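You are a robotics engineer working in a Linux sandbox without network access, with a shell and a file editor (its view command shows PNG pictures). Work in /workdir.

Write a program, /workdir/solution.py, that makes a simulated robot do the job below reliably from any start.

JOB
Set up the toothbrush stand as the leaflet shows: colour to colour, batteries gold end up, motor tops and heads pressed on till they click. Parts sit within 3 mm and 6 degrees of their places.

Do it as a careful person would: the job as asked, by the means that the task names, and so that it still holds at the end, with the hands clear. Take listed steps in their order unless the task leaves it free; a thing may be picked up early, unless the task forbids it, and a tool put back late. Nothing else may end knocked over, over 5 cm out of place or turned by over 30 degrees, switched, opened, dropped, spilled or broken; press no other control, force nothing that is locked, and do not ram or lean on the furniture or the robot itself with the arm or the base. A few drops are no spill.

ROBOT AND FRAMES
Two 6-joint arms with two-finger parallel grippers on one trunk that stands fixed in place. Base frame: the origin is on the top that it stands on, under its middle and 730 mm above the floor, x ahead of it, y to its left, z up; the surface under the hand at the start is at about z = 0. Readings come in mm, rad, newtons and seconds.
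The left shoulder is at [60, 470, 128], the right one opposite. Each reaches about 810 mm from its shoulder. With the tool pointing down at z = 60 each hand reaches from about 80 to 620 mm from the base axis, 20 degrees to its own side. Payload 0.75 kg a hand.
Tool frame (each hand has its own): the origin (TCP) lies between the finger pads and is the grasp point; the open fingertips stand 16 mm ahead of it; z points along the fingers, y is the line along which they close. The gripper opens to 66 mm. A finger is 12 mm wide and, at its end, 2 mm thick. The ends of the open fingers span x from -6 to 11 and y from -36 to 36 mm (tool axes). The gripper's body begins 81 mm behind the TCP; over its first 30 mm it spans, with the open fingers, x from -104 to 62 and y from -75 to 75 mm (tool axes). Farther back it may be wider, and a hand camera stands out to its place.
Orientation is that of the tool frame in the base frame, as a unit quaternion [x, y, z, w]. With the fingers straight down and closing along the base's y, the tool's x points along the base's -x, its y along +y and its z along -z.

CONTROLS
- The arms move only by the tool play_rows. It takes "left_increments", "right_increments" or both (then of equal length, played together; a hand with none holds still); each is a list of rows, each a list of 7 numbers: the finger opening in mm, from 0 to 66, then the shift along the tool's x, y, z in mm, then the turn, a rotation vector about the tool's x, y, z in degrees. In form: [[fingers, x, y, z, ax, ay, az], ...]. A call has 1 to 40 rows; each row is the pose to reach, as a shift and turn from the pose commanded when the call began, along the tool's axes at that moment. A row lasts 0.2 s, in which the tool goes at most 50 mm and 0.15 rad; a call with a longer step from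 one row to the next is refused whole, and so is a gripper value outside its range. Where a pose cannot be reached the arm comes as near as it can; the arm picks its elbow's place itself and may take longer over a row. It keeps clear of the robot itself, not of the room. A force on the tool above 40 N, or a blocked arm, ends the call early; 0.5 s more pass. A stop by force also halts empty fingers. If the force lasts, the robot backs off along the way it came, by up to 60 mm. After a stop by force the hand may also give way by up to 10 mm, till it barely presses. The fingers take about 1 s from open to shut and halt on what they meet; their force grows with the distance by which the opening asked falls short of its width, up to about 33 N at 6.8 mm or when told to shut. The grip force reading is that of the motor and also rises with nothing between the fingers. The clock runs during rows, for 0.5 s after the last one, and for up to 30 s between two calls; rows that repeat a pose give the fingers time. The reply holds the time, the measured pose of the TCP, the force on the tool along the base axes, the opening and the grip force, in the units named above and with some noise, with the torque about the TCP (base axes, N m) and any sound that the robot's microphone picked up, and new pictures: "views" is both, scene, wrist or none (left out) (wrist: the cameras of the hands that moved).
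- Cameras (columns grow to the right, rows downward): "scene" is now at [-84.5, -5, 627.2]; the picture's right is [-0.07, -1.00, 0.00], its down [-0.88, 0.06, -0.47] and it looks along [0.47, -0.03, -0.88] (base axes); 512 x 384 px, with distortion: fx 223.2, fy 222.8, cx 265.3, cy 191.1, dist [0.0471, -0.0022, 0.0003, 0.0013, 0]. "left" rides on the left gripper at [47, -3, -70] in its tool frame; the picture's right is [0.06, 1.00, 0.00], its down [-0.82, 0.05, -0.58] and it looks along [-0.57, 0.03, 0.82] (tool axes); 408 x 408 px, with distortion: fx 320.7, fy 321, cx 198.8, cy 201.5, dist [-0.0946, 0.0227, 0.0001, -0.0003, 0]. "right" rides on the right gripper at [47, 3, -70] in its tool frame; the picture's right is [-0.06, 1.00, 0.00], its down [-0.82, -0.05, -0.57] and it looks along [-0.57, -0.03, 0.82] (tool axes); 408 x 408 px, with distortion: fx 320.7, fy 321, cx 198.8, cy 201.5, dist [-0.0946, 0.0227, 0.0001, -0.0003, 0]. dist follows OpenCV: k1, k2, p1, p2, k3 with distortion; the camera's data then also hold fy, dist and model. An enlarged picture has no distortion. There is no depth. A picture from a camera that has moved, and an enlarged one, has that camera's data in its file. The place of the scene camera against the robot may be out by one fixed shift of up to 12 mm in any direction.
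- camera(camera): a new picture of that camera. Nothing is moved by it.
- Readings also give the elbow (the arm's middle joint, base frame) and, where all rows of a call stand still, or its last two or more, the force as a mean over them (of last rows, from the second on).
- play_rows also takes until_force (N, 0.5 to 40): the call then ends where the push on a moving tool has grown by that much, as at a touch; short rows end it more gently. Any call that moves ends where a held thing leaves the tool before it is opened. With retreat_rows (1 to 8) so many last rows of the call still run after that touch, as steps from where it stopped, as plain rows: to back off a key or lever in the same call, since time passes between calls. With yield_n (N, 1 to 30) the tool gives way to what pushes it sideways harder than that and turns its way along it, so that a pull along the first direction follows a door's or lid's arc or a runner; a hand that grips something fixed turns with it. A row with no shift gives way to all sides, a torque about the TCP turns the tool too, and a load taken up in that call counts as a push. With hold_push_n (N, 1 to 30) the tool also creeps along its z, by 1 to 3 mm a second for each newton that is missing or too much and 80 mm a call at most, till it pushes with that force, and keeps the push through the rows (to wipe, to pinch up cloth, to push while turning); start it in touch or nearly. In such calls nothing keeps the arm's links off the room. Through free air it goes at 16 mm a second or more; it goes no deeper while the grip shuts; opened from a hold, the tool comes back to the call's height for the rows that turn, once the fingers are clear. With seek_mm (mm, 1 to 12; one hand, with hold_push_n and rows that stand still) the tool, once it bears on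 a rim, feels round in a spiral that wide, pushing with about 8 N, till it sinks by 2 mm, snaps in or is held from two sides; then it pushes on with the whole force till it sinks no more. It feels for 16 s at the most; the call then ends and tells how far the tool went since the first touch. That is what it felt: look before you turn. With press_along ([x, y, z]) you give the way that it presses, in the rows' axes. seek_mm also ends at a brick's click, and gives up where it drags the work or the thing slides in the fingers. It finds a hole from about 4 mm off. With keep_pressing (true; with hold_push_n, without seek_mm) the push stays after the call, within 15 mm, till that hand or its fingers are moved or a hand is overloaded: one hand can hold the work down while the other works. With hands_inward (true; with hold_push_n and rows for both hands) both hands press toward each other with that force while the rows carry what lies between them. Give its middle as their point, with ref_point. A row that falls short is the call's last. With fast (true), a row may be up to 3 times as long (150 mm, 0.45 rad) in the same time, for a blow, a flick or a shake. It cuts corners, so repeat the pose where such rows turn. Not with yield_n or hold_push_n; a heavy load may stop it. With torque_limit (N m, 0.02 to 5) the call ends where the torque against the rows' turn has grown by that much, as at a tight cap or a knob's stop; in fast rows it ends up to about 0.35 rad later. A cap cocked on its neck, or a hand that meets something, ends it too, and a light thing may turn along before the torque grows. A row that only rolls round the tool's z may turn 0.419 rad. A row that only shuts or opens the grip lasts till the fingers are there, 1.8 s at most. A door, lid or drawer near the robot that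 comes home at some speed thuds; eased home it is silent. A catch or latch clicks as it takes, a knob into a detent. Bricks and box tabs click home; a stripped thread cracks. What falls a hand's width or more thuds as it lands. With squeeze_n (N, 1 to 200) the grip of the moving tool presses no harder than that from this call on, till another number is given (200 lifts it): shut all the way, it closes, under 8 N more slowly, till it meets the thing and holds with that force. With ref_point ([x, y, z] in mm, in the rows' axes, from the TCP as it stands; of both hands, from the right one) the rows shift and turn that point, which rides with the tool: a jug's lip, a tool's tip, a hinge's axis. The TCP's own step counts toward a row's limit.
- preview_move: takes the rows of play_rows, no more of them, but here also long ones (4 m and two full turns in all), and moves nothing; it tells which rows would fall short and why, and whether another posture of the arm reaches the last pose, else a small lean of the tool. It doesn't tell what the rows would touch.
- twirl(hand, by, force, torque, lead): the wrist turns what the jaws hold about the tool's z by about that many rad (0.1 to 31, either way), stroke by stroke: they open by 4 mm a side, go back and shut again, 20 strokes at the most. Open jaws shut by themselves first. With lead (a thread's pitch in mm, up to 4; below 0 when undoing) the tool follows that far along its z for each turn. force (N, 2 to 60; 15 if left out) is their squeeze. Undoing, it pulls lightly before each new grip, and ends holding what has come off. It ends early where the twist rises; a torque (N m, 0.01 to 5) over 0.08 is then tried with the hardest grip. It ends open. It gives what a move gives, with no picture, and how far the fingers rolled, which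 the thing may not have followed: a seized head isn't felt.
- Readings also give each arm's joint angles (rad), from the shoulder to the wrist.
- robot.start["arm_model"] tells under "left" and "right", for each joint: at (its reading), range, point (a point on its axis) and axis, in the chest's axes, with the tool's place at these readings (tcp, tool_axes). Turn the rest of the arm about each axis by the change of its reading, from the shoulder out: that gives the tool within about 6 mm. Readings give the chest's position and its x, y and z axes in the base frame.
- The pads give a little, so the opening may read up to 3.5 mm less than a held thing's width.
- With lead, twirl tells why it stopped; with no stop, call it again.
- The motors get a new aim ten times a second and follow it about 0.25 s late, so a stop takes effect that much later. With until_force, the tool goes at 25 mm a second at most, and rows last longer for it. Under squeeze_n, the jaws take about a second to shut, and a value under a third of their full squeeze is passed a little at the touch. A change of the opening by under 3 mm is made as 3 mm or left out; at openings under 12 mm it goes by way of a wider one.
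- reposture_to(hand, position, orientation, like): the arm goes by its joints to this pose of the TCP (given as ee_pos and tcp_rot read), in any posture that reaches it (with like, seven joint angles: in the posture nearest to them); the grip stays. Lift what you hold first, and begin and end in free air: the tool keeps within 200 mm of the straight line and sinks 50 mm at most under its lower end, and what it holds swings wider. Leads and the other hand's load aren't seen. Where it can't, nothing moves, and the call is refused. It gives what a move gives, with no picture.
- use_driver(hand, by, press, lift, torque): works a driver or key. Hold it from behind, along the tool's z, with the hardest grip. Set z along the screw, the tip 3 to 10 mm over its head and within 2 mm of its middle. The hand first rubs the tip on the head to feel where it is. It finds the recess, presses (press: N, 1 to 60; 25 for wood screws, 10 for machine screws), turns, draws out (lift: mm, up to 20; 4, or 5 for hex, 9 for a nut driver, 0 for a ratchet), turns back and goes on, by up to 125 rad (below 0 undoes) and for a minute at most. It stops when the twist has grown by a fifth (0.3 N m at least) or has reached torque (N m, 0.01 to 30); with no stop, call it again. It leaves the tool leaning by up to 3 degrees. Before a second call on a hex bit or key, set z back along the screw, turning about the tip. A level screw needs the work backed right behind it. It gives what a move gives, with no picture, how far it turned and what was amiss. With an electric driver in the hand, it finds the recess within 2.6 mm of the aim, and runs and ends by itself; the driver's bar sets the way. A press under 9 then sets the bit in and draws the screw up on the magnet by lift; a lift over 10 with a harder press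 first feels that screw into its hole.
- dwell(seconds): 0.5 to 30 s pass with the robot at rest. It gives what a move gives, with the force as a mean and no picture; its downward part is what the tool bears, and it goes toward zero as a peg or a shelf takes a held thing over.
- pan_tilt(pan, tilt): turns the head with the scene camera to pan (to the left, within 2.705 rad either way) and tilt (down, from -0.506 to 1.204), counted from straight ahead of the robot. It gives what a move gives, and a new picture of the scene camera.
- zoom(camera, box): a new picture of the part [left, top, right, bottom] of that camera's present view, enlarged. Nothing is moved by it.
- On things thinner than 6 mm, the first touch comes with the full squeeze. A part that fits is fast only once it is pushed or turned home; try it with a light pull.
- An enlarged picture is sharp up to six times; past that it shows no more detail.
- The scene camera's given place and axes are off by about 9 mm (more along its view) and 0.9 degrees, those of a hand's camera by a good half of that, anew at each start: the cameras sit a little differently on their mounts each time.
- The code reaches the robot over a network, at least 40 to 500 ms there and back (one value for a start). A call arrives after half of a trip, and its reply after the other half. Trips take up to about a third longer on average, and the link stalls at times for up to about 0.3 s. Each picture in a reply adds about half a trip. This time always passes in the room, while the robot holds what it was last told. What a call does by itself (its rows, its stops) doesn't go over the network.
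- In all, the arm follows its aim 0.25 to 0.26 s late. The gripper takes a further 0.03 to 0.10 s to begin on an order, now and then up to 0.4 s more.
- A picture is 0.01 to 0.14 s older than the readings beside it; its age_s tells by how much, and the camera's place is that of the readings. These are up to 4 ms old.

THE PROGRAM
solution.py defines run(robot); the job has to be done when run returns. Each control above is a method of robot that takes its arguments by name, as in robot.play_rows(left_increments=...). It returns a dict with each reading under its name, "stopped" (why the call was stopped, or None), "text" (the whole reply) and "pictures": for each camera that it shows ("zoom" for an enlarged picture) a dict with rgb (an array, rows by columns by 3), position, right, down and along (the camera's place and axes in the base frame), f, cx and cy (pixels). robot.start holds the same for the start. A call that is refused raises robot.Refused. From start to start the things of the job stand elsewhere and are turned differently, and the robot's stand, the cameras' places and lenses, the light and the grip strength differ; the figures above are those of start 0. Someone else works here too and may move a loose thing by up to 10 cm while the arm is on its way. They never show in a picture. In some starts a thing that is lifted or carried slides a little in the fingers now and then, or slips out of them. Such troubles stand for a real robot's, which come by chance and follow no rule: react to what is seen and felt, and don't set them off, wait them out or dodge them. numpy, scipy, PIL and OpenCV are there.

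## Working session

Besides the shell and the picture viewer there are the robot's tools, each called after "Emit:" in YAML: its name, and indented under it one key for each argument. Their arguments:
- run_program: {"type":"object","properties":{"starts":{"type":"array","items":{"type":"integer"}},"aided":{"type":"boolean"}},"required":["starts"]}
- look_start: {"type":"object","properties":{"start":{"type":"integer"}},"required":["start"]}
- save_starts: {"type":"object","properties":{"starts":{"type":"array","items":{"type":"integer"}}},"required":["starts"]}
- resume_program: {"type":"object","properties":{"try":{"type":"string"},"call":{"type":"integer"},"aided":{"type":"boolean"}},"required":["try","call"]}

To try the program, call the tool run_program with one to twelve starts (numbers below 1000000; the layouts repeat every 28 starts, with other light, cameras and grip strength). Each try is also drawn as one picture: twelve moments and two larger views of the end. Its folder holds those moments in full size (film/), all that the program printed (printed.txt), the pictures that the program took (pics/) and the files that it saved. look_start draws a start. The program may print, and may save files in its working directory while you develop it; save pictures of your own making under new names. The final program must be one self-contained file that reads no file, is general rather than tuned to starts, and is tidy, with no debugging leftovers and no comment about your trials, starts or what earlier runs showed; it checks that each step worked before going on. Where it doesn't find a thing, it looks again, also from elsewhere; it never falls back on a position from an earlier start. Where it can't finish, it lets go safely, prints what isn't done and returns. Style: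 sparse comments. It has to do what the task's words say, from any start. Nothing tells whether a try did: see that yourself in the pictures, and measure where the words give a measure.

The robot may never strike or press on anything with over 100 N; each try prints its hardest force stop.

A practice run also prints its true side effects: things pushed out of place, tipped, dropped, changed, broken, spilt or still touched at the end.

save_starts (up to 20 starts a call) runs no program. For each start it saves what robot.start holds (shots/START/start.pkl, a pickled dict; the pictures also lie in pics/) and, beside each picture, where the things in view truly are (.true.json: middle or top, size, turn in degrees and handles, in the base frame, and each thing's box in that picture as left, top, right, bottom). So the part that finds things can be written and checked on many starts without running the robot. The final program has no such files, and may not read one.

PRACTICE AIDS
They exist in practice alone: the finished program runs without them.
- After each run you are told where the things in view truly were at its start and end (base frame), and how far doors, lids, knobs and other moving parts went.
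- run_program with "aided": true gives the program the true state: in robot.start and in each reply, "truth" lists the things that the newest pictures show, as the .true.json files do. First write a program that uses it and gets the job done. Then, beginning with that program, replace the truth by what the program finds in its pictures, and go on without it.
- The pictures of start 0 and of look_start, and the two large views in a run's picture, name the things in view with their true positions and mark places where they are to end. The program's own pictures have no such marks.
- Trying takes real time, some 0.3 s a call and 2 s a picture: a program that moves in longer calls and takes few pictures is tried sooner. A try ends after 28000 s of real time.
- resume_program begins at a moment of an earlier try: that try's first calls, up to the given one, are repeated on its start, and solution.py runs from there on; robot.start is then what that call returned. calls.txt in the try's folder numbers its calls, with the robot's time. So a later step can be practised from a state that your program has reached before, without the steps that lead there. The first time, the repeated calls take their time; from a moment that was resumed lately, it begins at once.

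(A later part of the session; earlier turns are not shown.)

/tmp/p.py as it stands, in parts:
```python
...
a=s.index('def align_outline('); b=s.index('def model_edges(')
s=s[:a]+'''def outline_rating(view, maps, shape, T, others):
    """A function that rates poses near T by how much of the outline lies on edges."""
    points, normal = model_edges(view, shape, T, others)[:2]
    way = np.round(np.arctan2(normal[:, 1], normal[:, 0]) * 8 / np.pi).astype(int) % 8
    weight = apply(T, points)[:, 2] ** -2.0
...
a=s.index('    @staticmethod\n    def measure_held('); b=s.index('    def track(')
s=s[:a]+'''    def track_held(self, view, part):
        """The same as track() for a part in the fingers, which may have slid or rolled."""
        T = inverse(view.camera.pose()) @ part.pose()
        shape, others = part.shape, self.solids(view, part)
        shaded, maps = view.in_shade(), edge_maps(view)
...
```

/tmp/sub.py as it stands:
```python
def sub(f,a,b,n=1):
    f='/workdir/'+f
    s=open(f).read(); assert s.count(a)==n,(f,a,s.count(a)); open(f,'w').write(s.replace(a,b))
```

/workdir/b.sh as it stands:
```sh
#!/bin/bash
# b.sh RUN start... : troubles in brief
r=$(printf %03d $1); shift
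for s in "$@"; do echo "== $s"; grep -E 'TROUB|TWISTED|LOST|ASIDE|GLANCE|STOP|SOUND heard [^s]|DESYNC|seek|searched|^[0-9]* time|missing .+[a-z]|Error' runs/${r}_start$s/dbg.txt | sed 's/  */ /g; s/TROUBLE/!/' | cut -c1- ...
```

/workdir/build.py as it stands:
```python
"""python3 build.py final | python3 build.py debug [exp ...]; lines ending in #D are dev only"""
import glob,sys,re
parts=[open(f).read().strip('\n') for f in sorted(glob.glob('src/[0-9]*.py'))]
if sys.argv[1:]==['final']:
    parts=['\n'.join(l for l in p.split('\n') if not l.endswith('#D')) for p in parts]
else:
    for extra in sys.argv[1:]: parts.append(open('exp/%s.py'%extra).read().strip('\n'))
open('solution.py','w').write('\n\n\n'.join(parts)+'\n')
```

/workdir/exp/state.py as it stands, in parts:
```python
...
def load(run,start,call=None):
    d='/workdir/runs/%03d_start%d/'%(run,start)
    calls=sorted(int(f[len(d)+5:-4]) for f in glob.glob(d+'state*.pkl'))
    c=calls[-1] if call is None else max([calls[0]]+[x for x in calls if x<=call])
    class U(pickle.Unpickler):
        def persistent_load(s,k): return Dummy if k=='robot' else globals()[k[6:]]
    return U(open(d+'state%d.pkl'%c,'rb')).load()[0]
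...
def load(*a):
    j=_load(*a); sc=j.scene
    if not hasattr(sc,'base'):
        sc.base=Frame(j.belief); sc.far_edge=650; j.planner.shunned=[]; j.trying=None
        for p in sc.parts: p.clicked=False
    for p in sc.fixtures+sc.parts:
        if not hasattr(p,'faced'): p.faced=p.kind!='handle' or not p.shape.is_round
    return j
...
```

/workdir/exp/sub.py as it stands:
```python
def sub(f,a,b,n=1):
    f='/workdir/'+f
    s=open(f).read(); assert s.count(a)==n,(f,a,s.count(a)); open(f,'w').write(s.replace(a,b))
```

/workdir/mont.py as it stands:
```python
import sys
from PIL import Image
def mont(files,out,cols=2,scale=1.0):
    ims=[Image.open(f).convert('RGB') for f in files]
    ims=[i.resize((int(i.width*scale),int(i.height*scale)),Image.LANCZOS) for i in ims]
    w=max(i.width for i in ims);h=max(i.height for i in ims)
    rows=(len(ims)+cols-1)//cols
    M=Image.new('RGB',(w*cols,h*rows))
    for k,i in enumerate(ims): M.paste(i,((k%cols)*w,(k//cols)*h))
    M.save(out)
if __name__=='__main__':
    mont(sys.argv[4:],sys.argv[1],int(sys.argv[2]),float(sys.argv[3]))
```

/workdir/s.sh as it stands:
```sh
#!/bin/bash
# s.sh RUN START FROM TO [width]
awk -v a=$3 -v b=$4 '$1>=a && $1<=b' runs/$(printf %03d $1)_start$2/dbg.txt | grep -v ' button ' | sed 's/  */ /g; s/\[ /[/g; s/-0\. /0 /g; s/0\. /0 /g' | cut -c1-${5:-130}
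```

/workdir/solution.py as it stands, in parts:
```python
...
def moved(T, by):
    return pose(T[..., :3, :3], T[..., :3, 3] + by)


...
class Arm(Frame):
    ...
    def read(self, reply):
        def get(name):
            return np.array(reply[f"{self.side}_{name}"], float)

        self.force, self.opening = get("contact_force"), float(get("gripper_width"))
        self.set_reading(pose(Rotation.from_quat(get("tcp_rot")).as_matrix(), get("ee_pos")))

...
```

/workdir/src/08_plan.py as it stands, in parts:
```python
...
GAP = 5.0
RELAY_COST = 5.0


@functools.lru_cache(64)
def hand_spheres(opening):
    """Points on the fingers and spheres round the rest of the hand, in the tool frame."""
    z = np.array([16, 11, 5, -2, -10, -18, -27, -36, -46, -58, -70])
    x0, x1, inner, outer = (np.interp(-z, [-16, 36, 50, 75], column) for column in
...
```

```bash
cd /workdir && cat > /tmp/ed.py <<'E'
exec(open('exp/sub.py').read())
sub('src/08_plan.py','''RELAY_COST = 5.0

''','''RELAY_COST = 5.0


class Blocked(Trouble):
    """There is no free way; nothing has been moved."""

''')
E
python3 /tmp/ed.py; python3 build.py debug e8; python3 -m py_compile solution.py; cp -r src src_bak9; python3 -c "import pyflakes" ; python3 -c "import pycodestyle"; cat exp/debug.py | cut -c1-200 | head -70
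```

```text
import pickle, time, traceback, os, sys, io
DEBUG=0
np.set_printoptions(precision=1,suppress=True,linewidth=250)
_N=[0]; _CALLS=[0]; _T0=time.time()
def note(*a):
    with open('dbg.txt','a') as f: print('%d'%_CALLS[0],*a,file=f)
def canvas(view,k=1):
    im=np.clip(view.rgb**2-8+.5,0,255).astype(np.uint8)
    return cv2.resize(im,None,fx=k,fy=k,interpolation=cv2.INTER_CUBIC) if k!=1 else im
def snap(scene,view,tag='',res={}):
    im=canvas(view)
    for th in scene.known():
        T=inverse(view.camera.pose())@th.pose()
        if not view.shows(view.project(apply(T,th.shape.skin[0][::10]))).any(): continue
        pts=model_edges(view,th.shape,T,scene.solids(view,th))[0]
        u=(view.project(apply(T,pts))+.5).astype(int); im[u[:,1],u[:,0]]={True:(255,0,255),False:(255,0,0),None:(0,255,255)}[res.get(th)]
    _N[0]+=1; cv2.putText(im,'%d %s'%(_N[0],tag),(3,14),0,.5,(255,255,0)); cv2.imwrite('v%03d.jpg'%_N[0],im[...,::-1],[1,92]); return _N[0]
def dump_look(scene,view,hand,thing):
    C=inverse(view.camera.pose()); things=scene.fixtures+scene.parts
    d=dict(rgb=cv2.imencode('.png',canvas(view))[1],f=view.f,centre=view.centre,target=things.index(thing),camera=view.camera.pose(),
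      things=[(t.state,t.faced,C@t.pose(),scene.belief.doubt(view.camera,t)) for t in things],fingers=[(a.opening,C@a.pose()) for a in scene.arms if view.camera in(a.camera,scene.head)])
    pickle.dump(d,open('l%03d.pkl'%(_N[0]+1),'wb'))
    return view.camera.pose(),C@thing.pose()
def report_look(scene,view,hand,thing,seen,before):
    d=difference(before[1],inverse(view.camera.pose())@thing.pose()); d[:3]+=np.cross(d[3:],thing.shape.middle)
    gone=[k.name for k,r in seen.items() if r is False]
    note('  v%d'%snap(scene,view,thing.name,seen),seen.get(thing),'d',d/spread(1,1),'cam %.1f'%np.linalg.norm(difference(before[0],view.camera.pose())[:3]),'n%d'%sum(r is True for r in seen.values()),
_TRUTH=[None]
def truth_note(scene,thing):
    if not _TRUTH[0] or not thing.colour: return ''
    out=[]; things=_TRUTH[0]['things'] if isinstance(_TRUTH[0],dict) else _TRUTH[0]
    for p in scene.parts:
        if p.colour==thing.colour and p.kind!='battery':
            for t in things:
                if t['name'].startswith(p.colour) and t['name'].endswith(p.kind) and (p is thing or p.kind=='handle'):
                    out.append('%s true z%d yaw %d tilt %d est z%.0f yaw %.1f tilt %.0f'%(p.kind,t['centre'][2],t['yaw'],t['tilt'],point(p.pose(),p.shape.middle)[2],yaw_of(p.pose())/DEG-90,tilt_of(p.p
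    return ' | '.join(out)
class Recorder:
    """Logs every call (without pictures)."""
    def __init__(s,robot): s._r=robot; s.start=robot.start; s.Refused=robot.Refused; s._f=open('log.pkl','wb')
    def __getattr__(s,name):
        def call(**k):
            _CALLS[0]+=1
            try: r=getattr(s._r,name)(**k)
            except s.Refused as e:
                note('REFUSED',name,e); raise
            pickle.dump((name,k,{a:b for a,b in r.items() if a!='pictures'}),s._f); s._f.flush()
            if 'truth' in r: _TRUTH[0]=r['truth']
            if r.get('stopped'): note('STOPPED',r['stopped'])
            for key in r:
                if 'sound' in key or 'heard' in key: note('SOUND',key,r[key])
            return r
        return call
class _P(pickle.Pickler):
    def persistent_id(s,o):
        if isinstance(o,Recorder): return 'robot'
        if isinstance(o,type) and globals().get(o.__name__) is o and o.__module__==Job.__module__: return 'class '+o.__name__
def checkpoint(job,part,name=None):
    note('=====',part.name,'%.0fs'%(time.time()-_T0))
    with open(name or 'state%d.pkl'%_CALLS[0],'wb') as f: _P(f).dump((job,job.hands[0].robot.start,_N[0]))
def restore(robot,path,calls):
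    robot=Recorder(robot)
    class U(pickle.Unpickler):
        def persistent_load(s,k): return robot if k=='robot' else globals()[k[6:]]
    job,robot.start,_N[0]=U(open(path,'rb')).load(); _CALLS[0]=calls
    return job
def summary(job):
    S=job.scene.stand.pose()
    for t in job.scene.known(): note('end',t.name,t.state,point(t.pose(),t.shape.middle),'tilt %.1f yaw %.1f'%(tilt_of(t.pose())/DEG,yaw_of(t.pose())/DEG-90))
def guarded(f):Traceback (most recent call last):
  File "<string>", line 1, in <module>
    import pyflakes
ModuleNotFoundError: No module named 'pyflakes'
Traceback (most recent call last):
  File "<string>", line 1, in <module>
    import pycodestyle
ModuleNotFoundError: No module named 'pycodestyle'
```

Emit:
run_program:
  starts: [41,45,46,47,57,59]

```text
start 41: the program ran to its end; ended at 1282 s after 712 calls; force stops 0; side effects: none; picture: runs/032_start41/film.png
truly, at the start (base frame, mm): red brush handle middle [300.0, 418.0, 47.0], turned 171.0 degrees; black brush battery middle [249.0, 508.0, 33.0], turned -123.0 degrees; yellow brush handle middle [330.0, 521.0, 47.0], turned -90.0 degrees; black brush battery middle [252.0, 558.0, 25.0], turned -41.0 degrees; green brush handle middle [393.0, 342.0, 47.0], turned -124.0 degrees; black brush battery middle [377.0, 548.0, 33.0], turned -114.0 degrees; blue brush handle middle [321.0, 481.0, 47.0], turned 4.0 degrees; black brush battery middle [278.0, 323.0, 25.0], turned -55.0 degrees; orange rinse beaker middle [406.0, 461.0, 46.0], turned 151.0 degrees; teal toothpaste tube middle [505.0, -75.0, 11.0], turned 69.0 degrees; red motor top middle [319.0, -23.0, 21.0], turned 160.0 degrees; red brush head middle [263.0, -161.0, 41.0], turned -90.0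 degrees; yellow motor top middle [506.0, -113.0, 13.0], turned -147.0 degrees; yellow brush head middle [263.0, -107.0, 41.0], turned -90.0 degrees; green motor top middle [432.0, 93.0, 13.0], turned -101.0 degrees; green brush head middle [263.0, -53.0, 41.0], turned -90.0 degrees
truly, at the end (base frame, mm): red brush handle middle [291.0, 261.0, 55.0], turned -91.0 degrees; black brush battery middle [291.0, 207.0, 83.0], turned -123.0 degrees; yellow brush handle middle [291.0, 207.0, 55.0], turned -90.0 degrees; black brush battery middle [291.0, 153.0, 83.0], turned -52.0 degrees; green brush handle middle [291.0, 153.0, 55.0], turned -90.0 degrees; black brush battery middle [291.0, 261.0, 83.0], turned -112.0 degrees; blue brush handle middle [291.0, 99.0, 55.0], turned -91.0 degrees; black brush battery middle [292.0, 99.0, 83.0], turned -78.0 degrees; orange rinse beaker middle [352.0, 235.0, 54.0], turned 162.0 degrees; teal toothpaste tube middle [353.0, 125.0, 71.0], turned 92.0 degrees; red motor top middle [291.0, 261.0, 124.0], turned 76.0 degrees; red brush head middle [289.0, 261.0, 171.0], turned -91.0 degrees; yellow motor top middle [291.0, 207.0, 124.0], turned -125.0 degrees; yellow brush head middle [289.0, 207.0, 171.0], turned -89.0 degrees; green motor top middle [291.0, 153.0, 124.0], turned 74.0 degrees; green brush head middle [289.0, 153.0, 171.0], turned -88.0 degrees

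start 45: the program ran to its end; ended at 1472 s after 948 calls; force stops 1, the hardest at 40 N; side effects: none; picture: runs/032_start45/film.png
truly, at the start (base frame, mm): red brush handle middle [404.0, 261.0, 47.0], turned 126.0 degrees; black brush battery middle [270.0, 352.0, 33.0], turned 93.0 degrees; yellow brush handle middle [330.0, 371.0, 47.0], turned -90.0 degrees; black brush battery middle [294.0, 254.0, 33.0], turned 144.0 degrees; green brush handle middle [458.0, 205.0, 39.0], turned 98.0 degrees; black brush battery middle [351.0, 260.0, 33.0], turned -179.0 degrees; blue brush handle middle [313.0, 317.0, 47.0], turned -120.0 degrees; black brush battery middle [235.0, 335.0, 33.0], turned -130.0 degrees; orange rinse beaker middle [416.0, 366.0, 46.0], turned -18.0 degrees; teal toothpaste tube middle [351.0, -227.0, 63.0], turned -40.0 degrees; red motor top middle [402.0, -283.0, 21.0], turned 163.0 degrees; red brush head middle [263.0, -311.0, 41.0], turned -90.0 degrees; yellow motor top middle [380.0, -92.0, 13.0], turned 83.0 degrees; yellow brush head middle [263.0, -257.0, 41.0], turned -90.0 degrees; green motor top middle [201.0, -132.0, 13.0], turned -149.0 degrees; green brush head middle [263.0, -203.0, 41.0], turned -90.0 degrees
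truly, at the end (base frame, mm): red brush handle middle [291.0, 111.0, 55.0], turned -91.0 degrees; black brush battery middle [291.0, 3.0, 83.0], turned 94.0 degrees; yellow brush handle middle [291.0, 57.0, 55.0], turned -89.0 degrees; black brush battery middle [291.0, 111.0, 83.0], turned 142.0 degrees; green brush handle middle [291.0, 3.0, 55.0], turned -92.0 degrees; black brush battery middle [291.0, 57.0, 83.0], turned 178.0 degrees; blue brush handle middle [291.0, -51.0, 55.0], turned -88.0 degrees; orange rinse beaker middle [353.0, 84.0, 54.0], turned -28.0 degrees; teal toothpaste tube middle [352.0, -25.0, 71.0], turned -89.0 degrees; red motor top middle [291.0, 111.0, 124.0], turned -93.0 degrees; red brush head middle [289.0, 111.0, 171.0], turned -88.0 degrees; yellow motor top middle [291.0, 57.0, 124.0], turned -74.0 degrees; yellow brush head middle [289.0, 57.0, 171.0], turned -89.0 degrees; green motor top middle [291.0, 3.0, 124.0], turned 1.0 degrees; green brush head middle [289.0, 3.0, 171.0], turned -88.0 degrees; blue motor top middle [291.0, -51.0, 124.0], turned -87.0 degrees

start 46: the program ran to its end; ended at 1313 s after 845 calls; force stops 0; side effects: none; picture: runs/032_start46/film.png
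truly, at the start (base frame, mm): red brush handle middle [333.0, 205.0, 47.0], turned 35.0 degrees; black brush battery middle [252.0, 274.0, 33.0], turned -6.0 degrees; yellow brush handle middle [307.0, 348.0, 47.0], turned 51.0 degrees; black brush battery middle [234.0, 306.0, 33.0], turned 43.0 degrees; green brush handle middle [401.0, 335.0, 47.0], turned -176.0 degrees; black brush battery middle [334.0, 299.0, 33.0], turned -135.0 degrees; blue brush handle middle [285.0, 275.0, 47.0], turned -93.0 degrees; black brush battery middle [289.0, 152.0, 33.0], turned -114.0 degrees; orange rinse beaker middle [428.0, 158.0, 43.0], turned 83.0 degrees; teal toothpaste tube middle [366.0, -295.0, 63.0], turned 12.0 degrees; red motor top middle [133.0, -121.0, 13.0], turned -38.0 degrees; red brush head middle [213.0, -361.0, 41.0], turned -90.0 degrees; yellow motor top middle [375.0, -126.0, 13.0], turned 73.0 degrees; yellow brush head middle [213.0, -307.0, 41.0], turned -90.0 degrees; green motor top middle [386.0, -222.0, 21.0], turned 91.0 degrees; green brush head middle [213.0, -253.0, 41.0], turned -90.0 degrees
truly, at the end (base frame, mm): red brush handle middle [241.0, 61.0, 55.0], turned -90.0 degrees; yellow brush handle middle [241.0, 7.0, 55.0], turned -91.0 degrees; green brush handle middle [241.0, -47.0, 55.0], turned -91.0 degrees; black brush battery middle [242.0, -101.0, 83.0], turned 148.0 degrees; blue brush handle middle [241.0, -101.0, 55.0], turned -88.0 degrees; orange rinse beaker middle [303.0, 35.0, 54.0], turned -76.0 degrees; teal toothpaste tube middle [303.0, -74.0, 71.0], turned -90.0 degrees; red motor top middle [241.0, 61.0, 124.0], turned 98.0 degrees; red brush head middle [239.0, 61.0, 171.0], turned -91.0 degrees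; yellow motor top middle [241.0, 7.0, 124.0], turned -160.0 degrees; yellow brush head middle [240.0, 7.0, 171.0], turned -87.0 degrees; green motor top middle [241.0, -47.0, 124.0], turned -150.0 degrees; green brush head middle [266.0, -45.0, 22.0], turned 10.0 degrees; blue motor top middle [241.0, -101.0, 124.0], turned 19.0 degrees; blue brush head middle [239.0, -101.0, 171.0], turned -91.0 degrees; brush head board middle [285.0, -280.0, 11.0], turned -90.0 degrees
Not done: the green head is not in its place.

start 47: the program ran to its end; ended at 1590 s after 1009 calls; force stops 0; side effects: none; picture: runs/032_start47/film.png
truly, at the start (base frame, mm): red brush handle middle [336.0, 331.0, 47.0], turned 168.0 degrees; black brush battery middle [310.0, 256.0, 33.0], turned 107.0 degrees; yellow brush handle middle [369.0, 434.0, 13.0], turned 3.0 degrees; black brush battery middle [277.0, 289.0, 33.0], turned 159.0 degrees; green brush handle middle [246.0, 125.0, 13.0], turned 0.0 degrees; black brush battery middle [289.0, 338.0, 33.0], turned 177.0 degrees; blue brush handle middle [315.0, 379.0, 47.0], turned 128.0 degrees; black brush battery middle [371.0, 176.0, 33.0], turned 3.0 degrees; orange rinse beaker middle [416.0, 307.0, 46.0], turned 41.0 degrees; teal toothpaste tube middle [361.0, -355.0, 55.0], turned -139.0 degrees; red motor top middle [476.0, -217.0, 13.0], turned -24.0 degrees; red brush head middle [263.0, -311.0, 41.0], turned -90.0 degrees; yellow motor top middle [490.0, -118.0, 13.0], turned -126.0 degrees; yellow brush head middle [263.0, -257.0, 41.0], turned -90.0 degrees; green motor top middle [347.0, -109.0, 16.0], turned 56.0 degrees; green brush head middle [263.0, -203.0, 41.0], turned -90.0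 degrees
truly, at the end (base frame, mm): red brush handle middle [291.0, 111.0, 55.0], turned -90.0 degrees; black brush battery middle [291.0, 57.0, 83.0], turned 97.0 degrees; yellow brush handle middle [291.0, 57.0, 55.0], turned -91.0 degrees; black brush battery middle [291.0, 3.0, 83.0], turned 149.0 degrees; green brush handle middle [291.0, 3.0, 55.0], turned -90.0 degrees; black brush battery middle [291.0, 112.0, 83.0], turned 174.0 degrees; blue brush handle middle [291.0, -51.0, 55.0], turned -88.0 degrees; black brush battery middle [291.0, -50.0, 83.0], turned 16.0 degrees; orange rinse beaker middle [353.0, 84.0, 54.0], turned 34.0 degrees; teal toothpaste tube middle [353.0, -25.0, 71.0], turned 91.0 degrees; red motor top middle [291.0, 111.0, 124.0], turned -105.0 degrees; red brush head middle [289.0, 111.0, 171.0], turned -92.0 degrees; yellow motor top middle [291.0, 57.0, 124.0], turned 34.0 degrees; yellow brush head middle [289.0, 57.0, 171.0], turned -90.0 degrees; green motor top middle [291.0, 3.0, 124.0], turned 155.0 degrees; green brush head middle [215.0, -13.0, 6.0], turned -178.0 degrees
Not done: the green head is not in its place.

start 57: the program ran to its end; ended at 1766 s after 1105 calls; force stops 0; side effects: none; picture: runs/032_start57/film.png
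truly, at the start (base frame, mm): red brush handle middle [388.0, 366.0, 47.0], turned -128.0 degrees; black brush battery middle [384.0, 322.0, 33.0], turned -33.0 degrees; yellow brush handle middle [357.0, 429.0, 47.0], turned -136.0 degrees; black brush battery middle [248.0, 325.0, 33.0], turned -133.0 degrees; green brush handle middle [288.0, 245.0, 47.0], turned 149.0 degrees; black brush battery middle [352.0, 305.0, 33.0], turned 171.0 degrees; blue brush handle middle [295.0, 420.0, 47.0], turned -70.0 degrees; black brush battery middle [474.0, 339.0, 7.0], turned -90.0 degrees; orange rinse beaker middle [478.0, 245.0, 42.0], turned 105.0 degrees; teal toothpaste tube middle [437.0, -209.0, 63.0], turned 72.0 degrees; red motor top middle [409.0, -266.0, 21.0], turned -133.0 degrees; red brush head middle [263.0, -261.0, 41.0], turned -90.0 degrees; yellow motor top middle [371.0, -61.0, 18.0], turned 142.0 degrees; yellow brush head middle [263.0, -207.0, 41.0], turned -90.0 degrees; green motor top middle [316.0, -149.0, 21.0], turned 163.0 degrees; green brush head middle [263.0, -153.0, 41.0], turned -90.0 degrees
truly, at the end (base frame, mm): red brush handle middle [291.0, 161.0, 55.0], turned -91.0 degrees; black brush battery middle [291.0, 107.0, 83.0], turned -53.0 degrees; yellow brush handle middle [291.0, 107.0, 55.0], turned -92.0 degrees; green brush handle middle [291.0, 53.0, 55.0], turned -90.0 degrees; black brush battery middle [291.0, 53.0, 83.0], turned 162.0 degrees; blue brush handle middle [291.0, -1.0, 55.0], turned -91.0 degrees; black brush battery middle [291.0, -1.0, 83.0], turned 1.0 degrees; orange rinse beaker middle [353.0, 134.0, 54.0], turned -54.0 degrees; teal toothpaste tube middle [353.0, 25.0, 71.0], turned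 89.0 degrees; red motor top middle [291.0, 161.0, 124.0], turned -91.0 degrees; red brush head middle [290.0, 161.0, 171.0], turned -88.0 degrees; yellow motor top middle [291.0, 107.0, 124.0], turned -70.0 degrees; yellow brush head middle [289.0, 108.0, 171.0], turned -90.0 degrees; green motor top middle [291.0, 53.0, 124.0], turned -45.0 degrees; green brush head middle [247.0, 80.0, 15.0], turned -23.0 degrees; blue motor top middle [291.0, -1.0, 124.0], turned -76.0 degrees
Not done: the green head is not in its place.

start 59: the program ran to its end; ended at 1523 s after 824 calls; force stops 0; side effects: none; picture: runs/032_start59/film.png
truly, at the start (base frame, mm): red brush handle middle [292.0, 210.0, 47.0], turned -104.0 degrees; black brush battery middle [392.0, 248.0, 33.0], turned -44.0 degrees; yellow brush handle middle [398.0, 312.0, 47.0], turned -78.0 degrees; black brush battery middle [297.0, 360.0, 25.0], turned 21.0 degrees; green brush handle middle [321.0, 95.0, 28.0], turned -129.0 degrees; black brush battery middle [297.0, 256.0, 33.0], turned -100.0 degrees; blue brush handle middle [296.0, 295.0, 47.0], turned 123.0 degrees; black brush battery middle [426.0, 260.0, 33.0], turned 161.0 degrees; orange rinse beaker middle [392.0, 176.0, 46.0], turned -105.0 degrees; teal toothpaste tube middle [403.0, -190.0, 63.0], turned -96.0 degrees; red motor top middle [383.0, -380.0, 21.0], turned -180.0 degrees; red brush head middle [257.0, -350.0, 41.0], turned -91.0 degrees; yellow motor top middle [154.0, -223.0, 13.0], turned -7.0 degrees; yellow brush head middle [258.0, -296.0, 41.0], turned -91.0 degrees; green motor top middle [352.0, -268.0, 21.0], turned 56.0 degrees; green brush head middle [259.0, -242.0, 41.0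], turned -91.0 degrees
truly, at the end (base frame, mm): red brush handle middle [287.0, 61.0, 55.0], turned -90.0 degrees; black brush battery middle [289.0, -48.0, 83.0], turned -104.0 degrees; yellow brush handle middle [288.0, 7.0, 55.0], turned -87.0 degrees; green brush handle middle [289.0, -47.0, 55.0], turned -88.0 degrees; black brush battery middle [287.0, 62.0, 83.0], turned -107.0 degrees; blue brush handle middle [291.0, -101.0, 55.0], turned -90.0 degrees; black brush battery middle [291.0, -101.0, 83.0], turned 151.0 degrees; orange rinse beaker middle [349.0, 35.0, 54.0], turned -87.0 degrees; teal toothpaste tube middle [352.0, -72.0, 71.0], turned -89.0 degrees; red motor top middle [376.0, -628.0, 13.0], turned -94.0 degrees; red brush head middle [244.0, -358.0, 41.0], turned -93.0 degrees; yellow motor top middle [288.0, 7.0, 124.0], turned -63.0 degrees; yellow brush head middle [287.0, 7.0, 171.0], turned -87.0 degrees; green motor top middle [289.0, -47.0, 124.0], turned -142.0 degrees; green brush head middle [287.0, -47.0, 171.0], turned -90.0 degrees; blue motor top middle [291.0, -101.0, 124.0], turned -48.0 degrees
Not done: the red top is not in its place.
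Not done: the red head is not in its place.
```

```bash
cd /workdir && ./b.sh 32 41 45 46 47 57 59; cat > h.sh <<'E'
#!/bin/bash
# h.sh RUN start...: head insertions in brief
r=$(printf %03d $1); shift
for s in "$@"; do echo "== $s"; awk '/=====/{h=($0~/head/)} h&&/ entered| down|PERCHED|TROUB| press|SET /{c=$1; sub(/^[0-9]+ +/,""); gsub(/ +/," "); gsub(/\[ /,"["); if($1=="entered"||$1=="down"||$1=="seen"){ n=split($0,a,/[][]/); split(a[2],v," "); printf "%s(%.1f,%.1f,t%.1f) ",substr($1,1,1),sqrt(v[1]^2+v[2]^2),v[3],sqrt(v[4]^2+v[5]^2)} else if($1=="press"){printf "p%s ",$2} else if($1=="SET"&&$NF=="False"){printf "S%s ",substr($0,index($0,"["),index($0,"]")-index($0,"[")+1)} else print c,substr($0,1,60)}' runs/${r}_start$s/dbg.txt | head -${N:-14}; done
E
chmod +x h.sh; ./h.sh 32 46 47 57
```

```text
== 41
135 STOPPED stopped in row 1 (left hand): the held thing left the tool; the commanded pose | 135 ! stopped in row 1 (left hand): the held thing left the tool; the commanded pose is no | 492 searched seat [ 3.9 -1.7 3.6 0.9] | 682 searched seat [ 1.3 -0.4 0.3 2. ] | 712 time 1323 | 
== 45
123 ! the yellow handle is not home | 142 GLANCE yellow handle 43 | 142 ! the yellow handle has been moved | (+6) 213 LOST yellow handle | 460 STOPPED stopped in row 2 (right hand): the force on the tool passed its limit at 40 N  | 460 ! stopped in row 2 (right hand): the force on the tool passed its limit at 40 N (the r | 618 searched seat [1.4 1.1 0.9 5.7] | (+1) 643 TWISTED tube [5.8] [0.7] | 885 searched seat [ 1. -1.5 0.8 0.6] | 931 TWISTED red handle [0.6 3.9] [-1.8 1.1] | 947 TWISTED blue handle [ 0.4 -4. ] [ 2.1 -1.7] | 948 time 1593 | 
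== 46
231 ! the battery has gone | 417 searched seat [ 0.7 -1. 0.2 0.2] | 455 ! the green head has gone | 619 searched True 203 | 619 ! no grasp for the green head | (+10) 807 searched seat [ 2.9 -1.9 2. 0.2] | 844 TWISTED blue handle [-3.4 -5.6] [ 2.3 -0.1] | 845 time 1451 | 
== 47
525 searched seat [ 1. -0.5 0.4 0.6] | 613 SOUND heard thud | 616 ! the green head has gone | 782 ! no grasp for the green head | (+10) 970 searched seat [ 1.5 -2.6 1.6 2.4] | 1008 TWISTED blue handle [-2.1 -5.3] [ 2. -0.9] | 1009 time 1747 | 
== 57
132 STOPPED stopped in row 6 (left hand): the held thing left the tool; the commanded pose | 132 ! stopped in row 6 (left hand): the held thing left the tool; the commanded pose is no | (+4) 578 searched seat [ 0.6 -1.3 0.6 -0.9] | 682 ! the green head has gone | 863 ! no grasp for the green head | (+10) 1051 searched seat [ 0.9 -0.3 1.2 -0.6] | 1090 TWISTED red handle [0.4 4.9] [-1.5 2.7] | 1104 TWISTED yellow handle [2.9 4.6] [-1.4 0.2] | 1105 time 1807 | 
== 59
52 GLANCE red top 14 | 52 ! the red top has been moved | 66 LOST red top | 66 survey 15 missing ['red top'] | 137 ! the blue handle has gone | (+1) 249 GLANCE battery 72 | 249 ! the battery has been moved | 263 survey 73 missing ['red top'] | 421 GLANCE red head 123 | 421 ! the red head has been moved | 435 LOST red head | 435 survey 124 missing ['red top'] | 481 seek red top False 141 | (+8) 500 seek red top True 150 | 502 ! the red top has gone | 516 survey 152 missing ['red top'] | 518 seek red top False 153 | (+27) 589 survey 181 missing ['red top'] | 591 searched seat [ 0.9 -1.3 0.4 0.1] | 620 TWISTED green handle [-15.7] [0.4] | 636 TWISTED blue handle [4.5] [-0.4] | 788 survey 245 missing ['red top'] | 790 searched seat [ 0.7 -1.8 0.9 0.7] | 824 time 1497 | 
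== 46
e(1.9,8.2,t0.3) d(2.5,6.9,t0.9) s(3.5,7.0,t0.9) S[2.8 8.3 1.1 -0. ] 455 TROUBLE the green head has gone
e(0.2,8.8,t0.1) d(1.4,4.3,t0.5) s(1.1,5.1,t0.5) S[0.4 3.5 0.7 -1.3] 493 PERCHED blue head [2.6 2.8 2.2 -0.9]
p6 p10 p14 510 SET blue head [0. 0. 0.2 -2.2] True
e(0.4,10.8,t0.2) d(0.8,4.7,t0.1) s(1.6,4.4,t0.3) S[0.7 6.4 1.3 0. ] 549 PERCHED yellow head [0.4 6.9 1.9 0.3]
p6 p10 p14 563 SET yellow head [0.2 0.2 0.6 2.9] True
e(0.5,9.4,t0.1) d(0.3,4.8,t0.1) s(1.0,4.4,t0.2) S[0.3 5.3 1.2 -0.2] 600 PERCHED red head [0.4 6.1 1.2 1.7]
p6 p10 p14 617 SET red head [0.1 -0.1 0.4 0.6] True
619 TROUBLE no grasp for the green head
635 TROUBLE no grasp for the green head
651 TROUBLE no grasp for the green head
667 TROUBLE no grasp for the green head
683 TROUBLE no grasp for the green head
699 TROUBLE no grasp for the green head
715 TROUBLE no grasp for the green head
== 47
e(0.7,8.5,t0.4) d(1.9,2.5,t0.9) s(1.0,3.4,t0.8) S[1. 2.7 0.6 -0.5] 570 PERCHED blue head [1. 4.1 1.8 0. ]
p6 p10 p14 589 SET blue head [0.1 0. 0.2 -0.9] True
e(1.0,8.8,t0.2) d(1.5,7.3,t0.6) s(0.8,8.4,t0.7) S[0.3 11.9 0.7 0.3] 616 TROUBLE the green head has gone
e(2.0,13.4,t1.0) e(1.3,13.1,t0.8) e(0.5,12.9,t0.6) e(1.5,4.4,t0.3) d(0.5,4.7,t0.3) s(1.3,4.2,t0.9) S[2.1 4.1 0.8 0.7] 694 PERCHED yellow head [0.2 6.2 0.9 9.7]
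S[0.6 3.7 0.8 -0.5] 712 PERCHED yellow head [0.6 5.4 0.8 -0.6]
p6 p10 p14 729 SET yellow head [0.1 -0. 0.2 -0.5] True
e(0.8,10.1,t0.6) d(0.8,7.5,t0.7) s(0.4,7.0,t0.4) S[0.6 6.8 0.4 -1.1] 765 PERCHED red head [2.4 4.3 2.5 1.3]
p6 p10 p14 780 SET red head [0.1 -0.2 0.4 0.8] True
782 TROUBLE no grasp for the green head
798 TROUBLE no grasp for the green head
814 TROUBLE no grasp for the green head
830 TROUBLE no grasp for the green head
846 TROUBLE no grasp for the green head
862 TROUBLE no grasp for the green head
== 57
e(0.8,8.6,t0.5) d(0.9,5.3,t0.6) s(1.1,5.3,t0.4) S[0.7 4.3 1.1 -0.2] 625 PERCHED blue head [2.8 10.4 4.1 4.8]
p6 p10 653 SET blue head [0.1 -0.1 0.2 0.4] True
e(2.3,9.9,t0.8) d(3.7,9.4,t1.3) s(4.2,9.8,t0.9) S[4.1 11.4 1.2 -0.1] 682 TROUBLE the green head has gone
e(4.9,16.3,t1.9) e(5.7,15.9,t1.4) e(6.1,15.9,t2.2) e(6.2,16.0,t2.0) e(3.1,10.3,t0.6) d(5.0,9.5,t1.3) s(5.7,9.1,t1.4) S[1.2 6.2 3.8 0.3] 779 PERCHED yellow head [1.2 4.8 4.6 -1.9]
p6 p10 p14 796 SET yellow head [0.1 0.1 0.3 0.5] True
e(1.3,-0.4,t0.4) e(0.6,7.9,t0.1) d(0.9,4.6,t0.6) s(1.0,4.6,t0.8) S[0.5 4.7 0.9 0. ] 847 PERCHED red head [3.3 2. 1.9 0. ]
p6 p10 p14 861 SET red head [0.2 0. 0.4 1.3] True
863 TROUBLE no grasp for the green head
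879 TROUBLE no grasp for the green head
895 TROUBLE no grasp for the green head
911 TROUBLE no grasp for the green head
927 TROUBLE no grasp for the green head
943 TROUBLE no grasp for the green head
959 TROUBLE no grasp for the green head
```

```bash
cd /workdir && ./s.sh 32 46 440 456 130 | grep -v button; ./s.sh 32 47 600 617 130| grep -v button; ./s.sh 32 57 668 683 130| grep -v button; cat v.py
```

```text
441 v140 True d [0.2 -0.2 -1.2 -1. 1.1 0.6] cam 0.4 n2 
441 goes to 0 [240.4 -47.7 137.9] left 0.0
443 v141 True d [0 0 -0.1 -0.1 0 0 ] cam 1.0 n7 
445 v142 True d [0 0 0 0 -0.1 0 ] cam 0.3 n6 
445 hover [-0.1 2.7 16.8 0.1 0.1 -0.2]
447 v143 True d [0 0 -0.1 0 0 -0.2] cam 0.5 n7 
447 hover [-0.2 0.2 16. -0.7 0.2 -0.3]
448 entered [0.8 1.7 8.2 0.3 0 -0.1] [4.9 11.4 5.6]
449 down [1.4 2.1 6.9 0.8 -0.4 -0.1] [4.9 9.4 8. ]
450 v144 True d [0 0 0 0 -0.1 -0.1] cam 0.0 n4 
450 seen down [1.5 3.2 7. 0.7 -0.5 -0.2]
453 v145 False d [0.2 0 -0.1 0 0 0 ] cam 0.2 n6 GONE green head 
453 SET green head [2.8 8.3 1.1 0 ] False
455 v146 False d [-0.5 -0.5 0.3 -0.1 0 0.1] cam 0.7 n11 GONE green head 
455 TROUBLE the green head has gone
600 v193 True d [-0.2 0.4 -0.6 0.9 0.5 2.6] cam 0.0 n1 
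600 goes to 0 [286.6 0.4 138.2] left 0.0
602 v194 True d [0 0 0 0 0 0.3] cam 1.1 n8 
604 v195 True d [0 0 0 0 0 0.2] cam 0.1 n6 
604 hover [0.3 -1.1 18.8 -0.1 -0.2 0.3]
606 v196 True d [0 0 0 0 0 0.2] cam 0.2 n6 
606 hover [-0.8 -1. 22.2 0.2 0.1 0 ]
608 v197 True d [0 0 0 0 0 0.1] cam 0.1 n6 
608 hover [0.3 -0.3 20.8 0.1 0.1 0.1]
609 entered [-0.5 0.9 8.8 0 0.2 0.2] [6.9 12.9 4.5]
610 down [0.7 1.3 7.3 0.6 -0.2 0.1] [5.7 13. 8.7]
611 v198 True d [0 0 0 0 0 0.1] cam 1.4 n5 
611 seen down [0.7 0.4 8.4 0.6 -0.3 0.3]
613 SOUND heard thud
614 v199 False d [-0.2 0.1 0.8 0.1 -0.1 0 ] cam 1.0 n7 GONE green head 
614 SET green head [0.3 11.9 0.7 0.3] False
616 v200 False d [-1.1 0.7 0.3 0 -0.2 0.1] cam 1.5 n12 GONE green head 
616 TROUBLE the green head has gone
668 v209 True d [0 0.1 0 -0.1 0.1 0.2] cam 2.4 n6 
670 v210 True d [0 0 0 0.1 0.1 0.2] cam 0.4 n6 
670 hover [0.8 -0.9 19.3 0.2 0 0.1]
672 v211 True d [0 0 0 0 0 -0.1] cam 0.3 n6 
672 hover [-1. -1.5 18.5 0.1 0.3 -0.1]
674 v212 True d [0 0 0 0 0 -0.] cam 0.3 n6 
674 hover [-0.4 0.5 17.8 0.6 0.2 -0.1]
675 entered [1.4 -1.8 9.9 -0.6 -0.5 0.1] [1.5 -3.2 5.6]
676 down [1.6 -3.3 9.4 -1.2 -0.5 -0.1] [0.1 -2. 5.7]
677 v213 True d [0 0 0 0.2 0.1 0 ] cam 0.5 n5 
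677 seen down [1.2 -4. 9.8 -0.9 -0.2 -0.1]
680 v214 False d [-0.3 0 -0.1 0 0.1 0 ] cam 0.2 n5 GONE green head 
680 SET green head [4.1 11.4 1.2 -0.1] False
682 v215 False d [-0.5 1.4 0.2 0.2 0.1 0 ] cam 1.1 n12 GONE green head 
682 TROUBLE the green head has gone
import sys,glob
from mont import mont
d=glob.glob('runs/%03d_*'%int(sys.argv[1].split(':')[0])+(sys.argv[1].split(':')[1] if ':' in sys.argv[1] else ''))[0]
fs=['%s/v%03d.jpg'%(d,int(a)) for a in sys.argv[2:]]
mont(fs,'/tmp/a.png',min(len(fs),4 if len(fs)!=6 else 3),1)
```

```bash
cd /workdir && python3 -c "
from mont import mont
mont(['runs/032_start46/v%03d.jpg'%n for n in (140,143,144,145)]+['runs/032_start47/v%03d.jpg'%n for n in (193,197,198,199)]+['runs/032_start57/v%03d.jpg'%n for n in (208,212,213,214)],'/tmp/a.png',4,1)"
```

```text
(no output)
```

View /tmp/a.png

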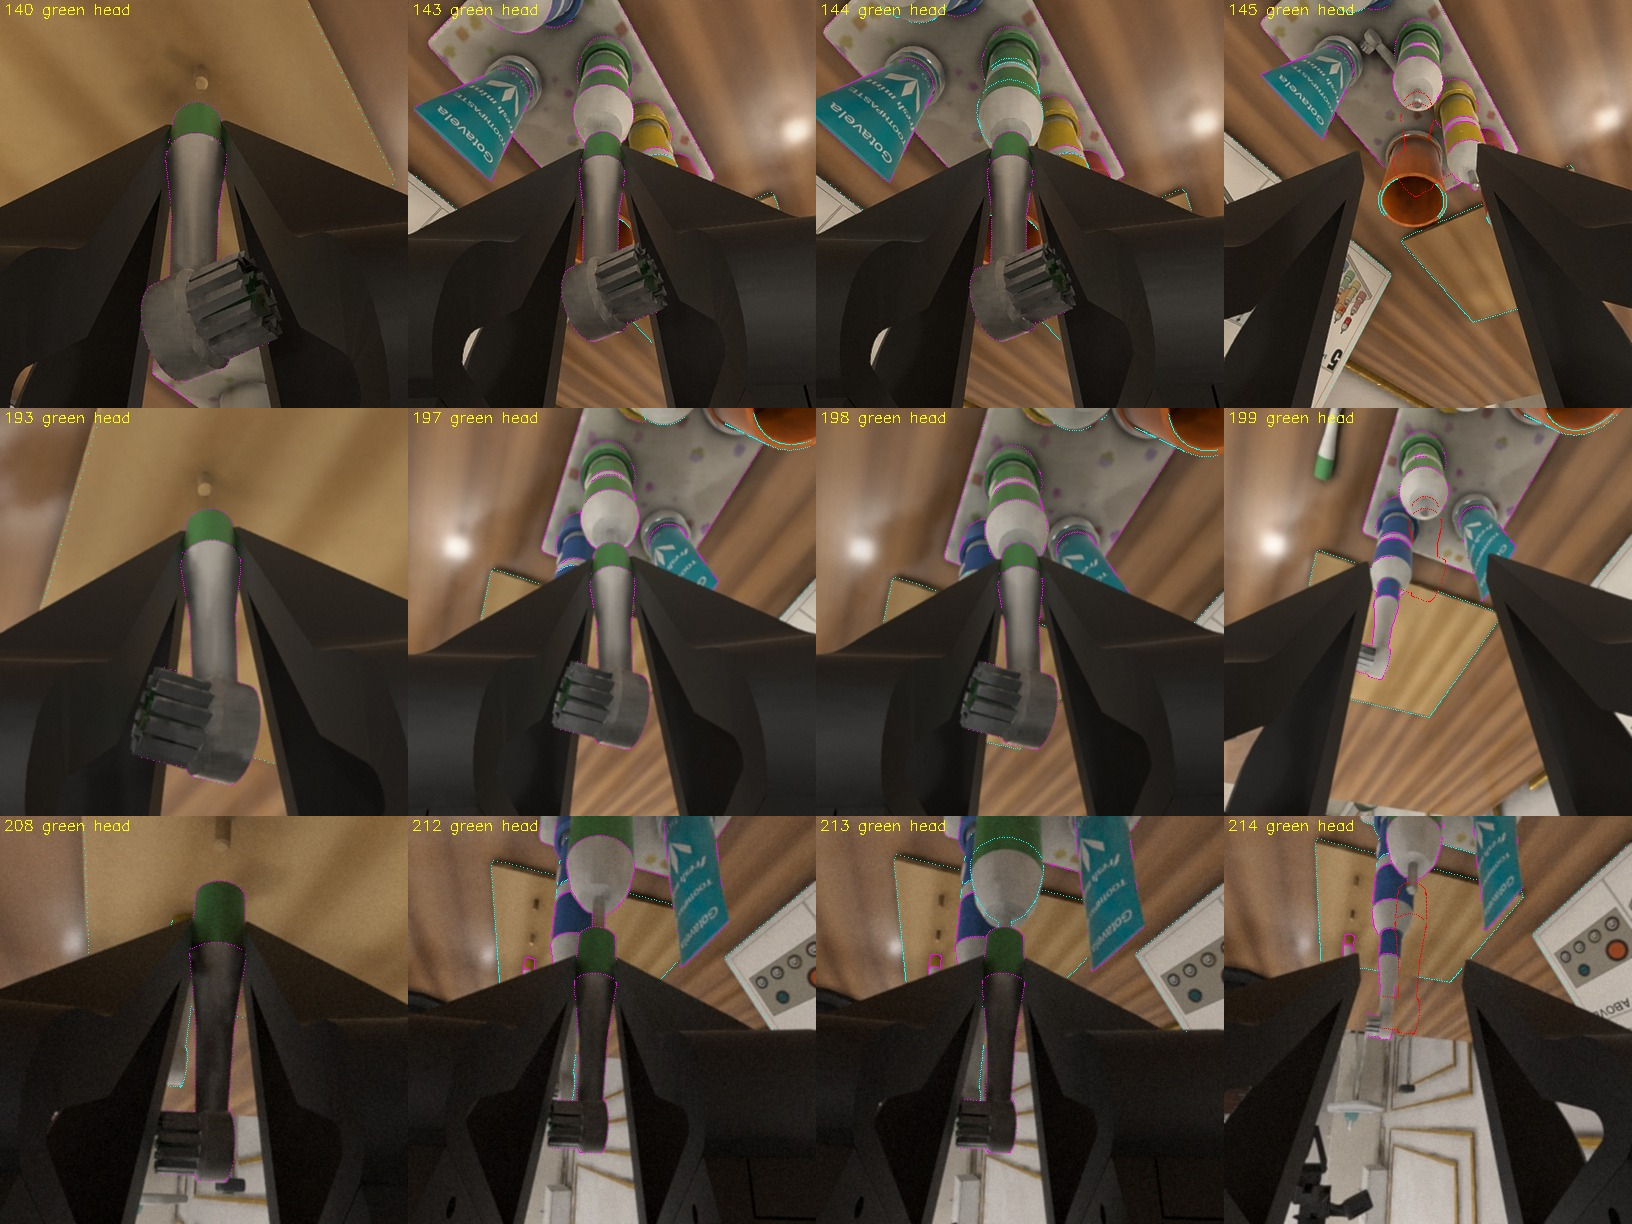

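```bash
cd /workdir && cat > exp/e11.py <<'E'
import pickle,numpy as np
def run(robot):
    run,call={0:('032_start46',450),1:('032_start47',611),2:('032_start57',677)}[WHICH(robot)]
    f=open('/workdir/runs/%s/log.pkl'%run,'rb'); L=[None]
    for _ in range(call+4): L.append(pickle.load(f))
    side='left' if 'left_increments' in L[call+1][1] else 'right'
    def show(tag):
        r=robot.camera(camera=side); t=r['truth']; t=t['things'] if isinstance(t,dict) else t
        print(tag,[(x['name'][6:],x['centre'],x['tilt'],x['yaw']) for x in t if x['name'].startswith('green') and 'handle' not in x['name']],r[side+'_ee_pos'],r[side+'_gripper_width'],r.get('heard'))
    print('logged',L[call-1][2][side+'_ee_pos'],L[call-1][2]['t'],robot.start['t'])
    show('down')
    robot.play_rows(**L[call+1][1]); show('open')
    robot.play_rows(**L[call+2][1]); show('up')
def WHICH(robot):
    best=[]
    for run,call in (('032_start46',450),('032_start47',611),('032_start57',677)):
        f=open('/workdir/runs/%s/log.pkl'%run,'rb')
        for _ in range(call-1): r=pickle.load(f)
        best.append(np.abs(np.subtract(r[2]['right_ee_pos'],robot.start['right_ee_pos'])).sum()+np.abs(np.subtract(r[2]['left_ee_pos'],robot.start['left_ee_pos'])).sum())
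    return int(np.argmin(best))
E
cp exp/e11.py solution.py; sed -n 674,681p runs/032_start57/calls.txt | cut -c1-150
```

```text
674 1068.5 s zoom
675 1071.6 s play_rows
676 1073.1 s play_rows
677 1073.2 s zoom
678 1076.5 s play_rows
679 1078.4 s play_rows
680 1078.6 s zoom
681 1083.8 s play_rows
```

Emit:
resume_program:
  try: "032_start57"
  call: 677
  aided: true

```text
start 57: the program crashed; ended at 1074 s after 1 calls; force stops 0; side effects: tb green head is still touched; tb green head does not stay where it was left; picture: runs/033_start57/film.png
truly, at the start (base frame, mm): red brush handle middle [388.0, 366.0, 47.0], turned -128.0 degrees; black brush battery middle [384.0, 322.0, 33.0], turned -33.0 degrees; yellow brush handle middle [357.0, 429.0, 47.0], turned -136.0 degrees; black brush battery middle [248.0, 325.0, 33.0], turned -133.0 degrees; green brush handle middle [288.0, 245.0, 47.0], turned 149.0 degrees; black brush battery middle [352.0, 305.0, 33.0], turned 171.0 degrees; blue brush handle middle [295.0, 420.0, 47.0], turned -70.0 degrees; black brush battery middle [474.0, 339.0, 7.0], turned -90.0 degrees; orange rinse beaker middle [478.0, 245.0, 42.0], turned 105.0 degrees; teal toothpaste tube middle [437.0, -209.0, 63.0], turned 72.0 degrees; red motor top middle [409.0, -266.0, 21.0], turned -133.0 degrees; red brush head middle [263.0, -261.0, 41.0], turned -90.0 degrees; yellow motor top middle [371.0, -61.0, 18.0], turned 142.0 degrees; yellow brush head middle [263.0, -207.0, 41.0], turned -90.0 degrees; green motor top middle [316.0, -149.0, 21.0], turned 163.0 degrees; green brush head middle [263.0, -153.0, 41.0], turned -90.0 degrees
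truly, at the end (base frame, mm): red brush handle middle [291.0, 161.0, 55.0], turned -90.0 degrees; yellow brush handle middle [291.0, 107.0, 55.0], turned -89.0 degrees; green brush handle middle [291.0, 52.0, 55.0], turned -90.0 degrees; blue brush handle middle [291.0, -1.0, 55.0], turned -91.0 degrees; orange rinse beaker middle [353.0, 134.0, 54.0], turned -54.0 degrees; teal toothpaste tube middle [353.0, 25.0, 71.0], turned 89.0 degrees; red motor top middle [291.0, 161.0, 124.0], turned -90.0 degrees; red brush head middle [263.0, -259.0, 41.0], turned -90.0 degrees; yellow motor top middle [291.0, 107.0, 124.0], turned -67.0 degrees; yellow brush head middle [263.0, -205.0, 41.0], turned -90.0 degrees; green motor top middle [292.0, 49.0, 124.0], turned -45.0 degrees; green brush head middle [290.0, 51.0, 181.0], turned -91.0 degrees; blue motor top middle [291.0, -1.0, 124.0], turned -76.0 degrees; blue brush head middle [290.0, -1.0, 171.0], turned -86.0 degrees; family toothbrush stand middle [325.0, 80.0, 22.0], turned -90.0 degrees; brush head board middle [335.0, -179.0, 11.0], turned -90.0 degrees
logged [292.1, 51.0, 172.7] 1073.1 1073.2
Traceback (most recent call last):
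  File "solution.py", line 11, in run
    show('down')
    ~~~~^^^^^^^^
  File "solution.py", line 9, in show
    print(tag,[(x['name'][6:],x['centre'],x['tilt'],x['yaw']) for x in t if x['name'].startswith('green') and 'handle' not in x['name']],r[side+'_ee_pos'],r[side+'_gripper_width'],r.get('heard'))
                                                                                                                                         ~^^^^^^^^^^^^^^^^
KeyError: 'left_ee_pos'
```

Emit:
resume_program:
  try: "032_start47"
  call: 611
  aided: true

```text
start 47: the program crashed; ended at 1001 s after 1 calls; force stops 0; side effects: tb green head is still touched; picture: runs/034_start47/film.png
truly, at the start (base frame, mm): red brush handle middle [336.0, 331.0, 47.0], turned 168.0 degrees; black brush battery middle [310.0, 256.0, 33.0], turned 107.0 degrees; yellow brush handle middle [369.0, 434.0, 13.0], turned 3.0 degrees; black brush battery middle [277.0, 289.0, 33.0], turned 159.0 degrees; green brush handle middle [246.0, 125.0, 13.0], turned 0.0 degrees; black brush battery middle [289.0, 338.0, 33.0], turned 177.0 degrees; blue brush handle middle [315.0, 379.0, 47.0], turned 128.0 degrees; black brush battery middle [371.0, 176.0, 33.0], turned 3.0 degrees; orange rinse beaker middle [416.0, 307.0, 46.0], turned 41.0 degrees; teal toothpaste tube middle [361.0, -355.0, 55.0], turned -139.0 degrees; red motor top middle [476.0, -217.0, 13.0], turned -24.0 degrees; red brush head middle [263.0, -311.0, 41.0], turned -90.0 degrees; yellow motor top middle [490.0, -118.0, 13.0], turned -126.0 degrees; yellow brush head middle [263.0, -257.0, 41.0], turned -90.0 degrees; green motor top middle [347.0, -109.0, 16.0], turned 56.0 degrees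; green brush head middle [263.0, -203.0, 41.0], turned -90.0 degrees
truly, at the end (base frame, mm): red brush handle middle [291.0, 111.0, 55.0], turned -89.0 degrees; black brush battery middle [290.0, 56.0, 83.0], turned 98.0 degrees; yellow brush handle middle [291.0, 57.0, 55.0], turned -90.0 degrees; black brush battery middle [292.0, 4.0, 83.0], turned 149.0 degrees; green brush handle middle [292.0, 3.0, 55.0], turned -90.0 degrees; black brush battery middle [291.0, 112.0, 83.0], turned 175.0 degrees; blue brush handle middle [291.0, -51.0, 55.0], turned -91.0 degrees; black brush battery middle [290.0, -51.0, 83.0], turned 13.0 degrees; orange rinse beaker middle [353.0, 84.0, 54.0], turned 34.0 degrees; teal toothpaste tube middle [353.0, -25.0, 71.0], turned 91.0 degrees; red motor top middle [291.0, 111.0, 124.0], turned -105.0 degrees; red brush head middle [263.0, -310.0, 41.0], turned -90.0 degrees; yellow motor top middle [291.0, 57.0, 124.0], turned 36.0 degrees; yellow brush head middle [263.0, -256.0, 41.0], turned -90.0 degrees; green motor top middle [292.0, 4.0, 124.0], turned 155.0 degrees; green brush head middle [290.0, 5.0, 181.0], turned -91.0 degrees
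logged [288.1, 3.1, 171.1] 1000.8 1000.9
Traceback (most recent call last):
  File "solution.py", line 11, in run
    show('down')
    ~~~~^^^^^^^^
  File "solution.py", line 9, in show
    print(tag,[(x['name'][6:],x['centre'],x['tilt'],x['yaw']) for x in t if x['name'].startswith('green') and 'handle' not in x['name']],r[side+'_ee_pos'],r[side+'_gripper_width'],r.get('heard'))
                                                                                                                                         ~^^^^^^^^^^^^^^^^
KeyError: 'right_ee_pos'
```

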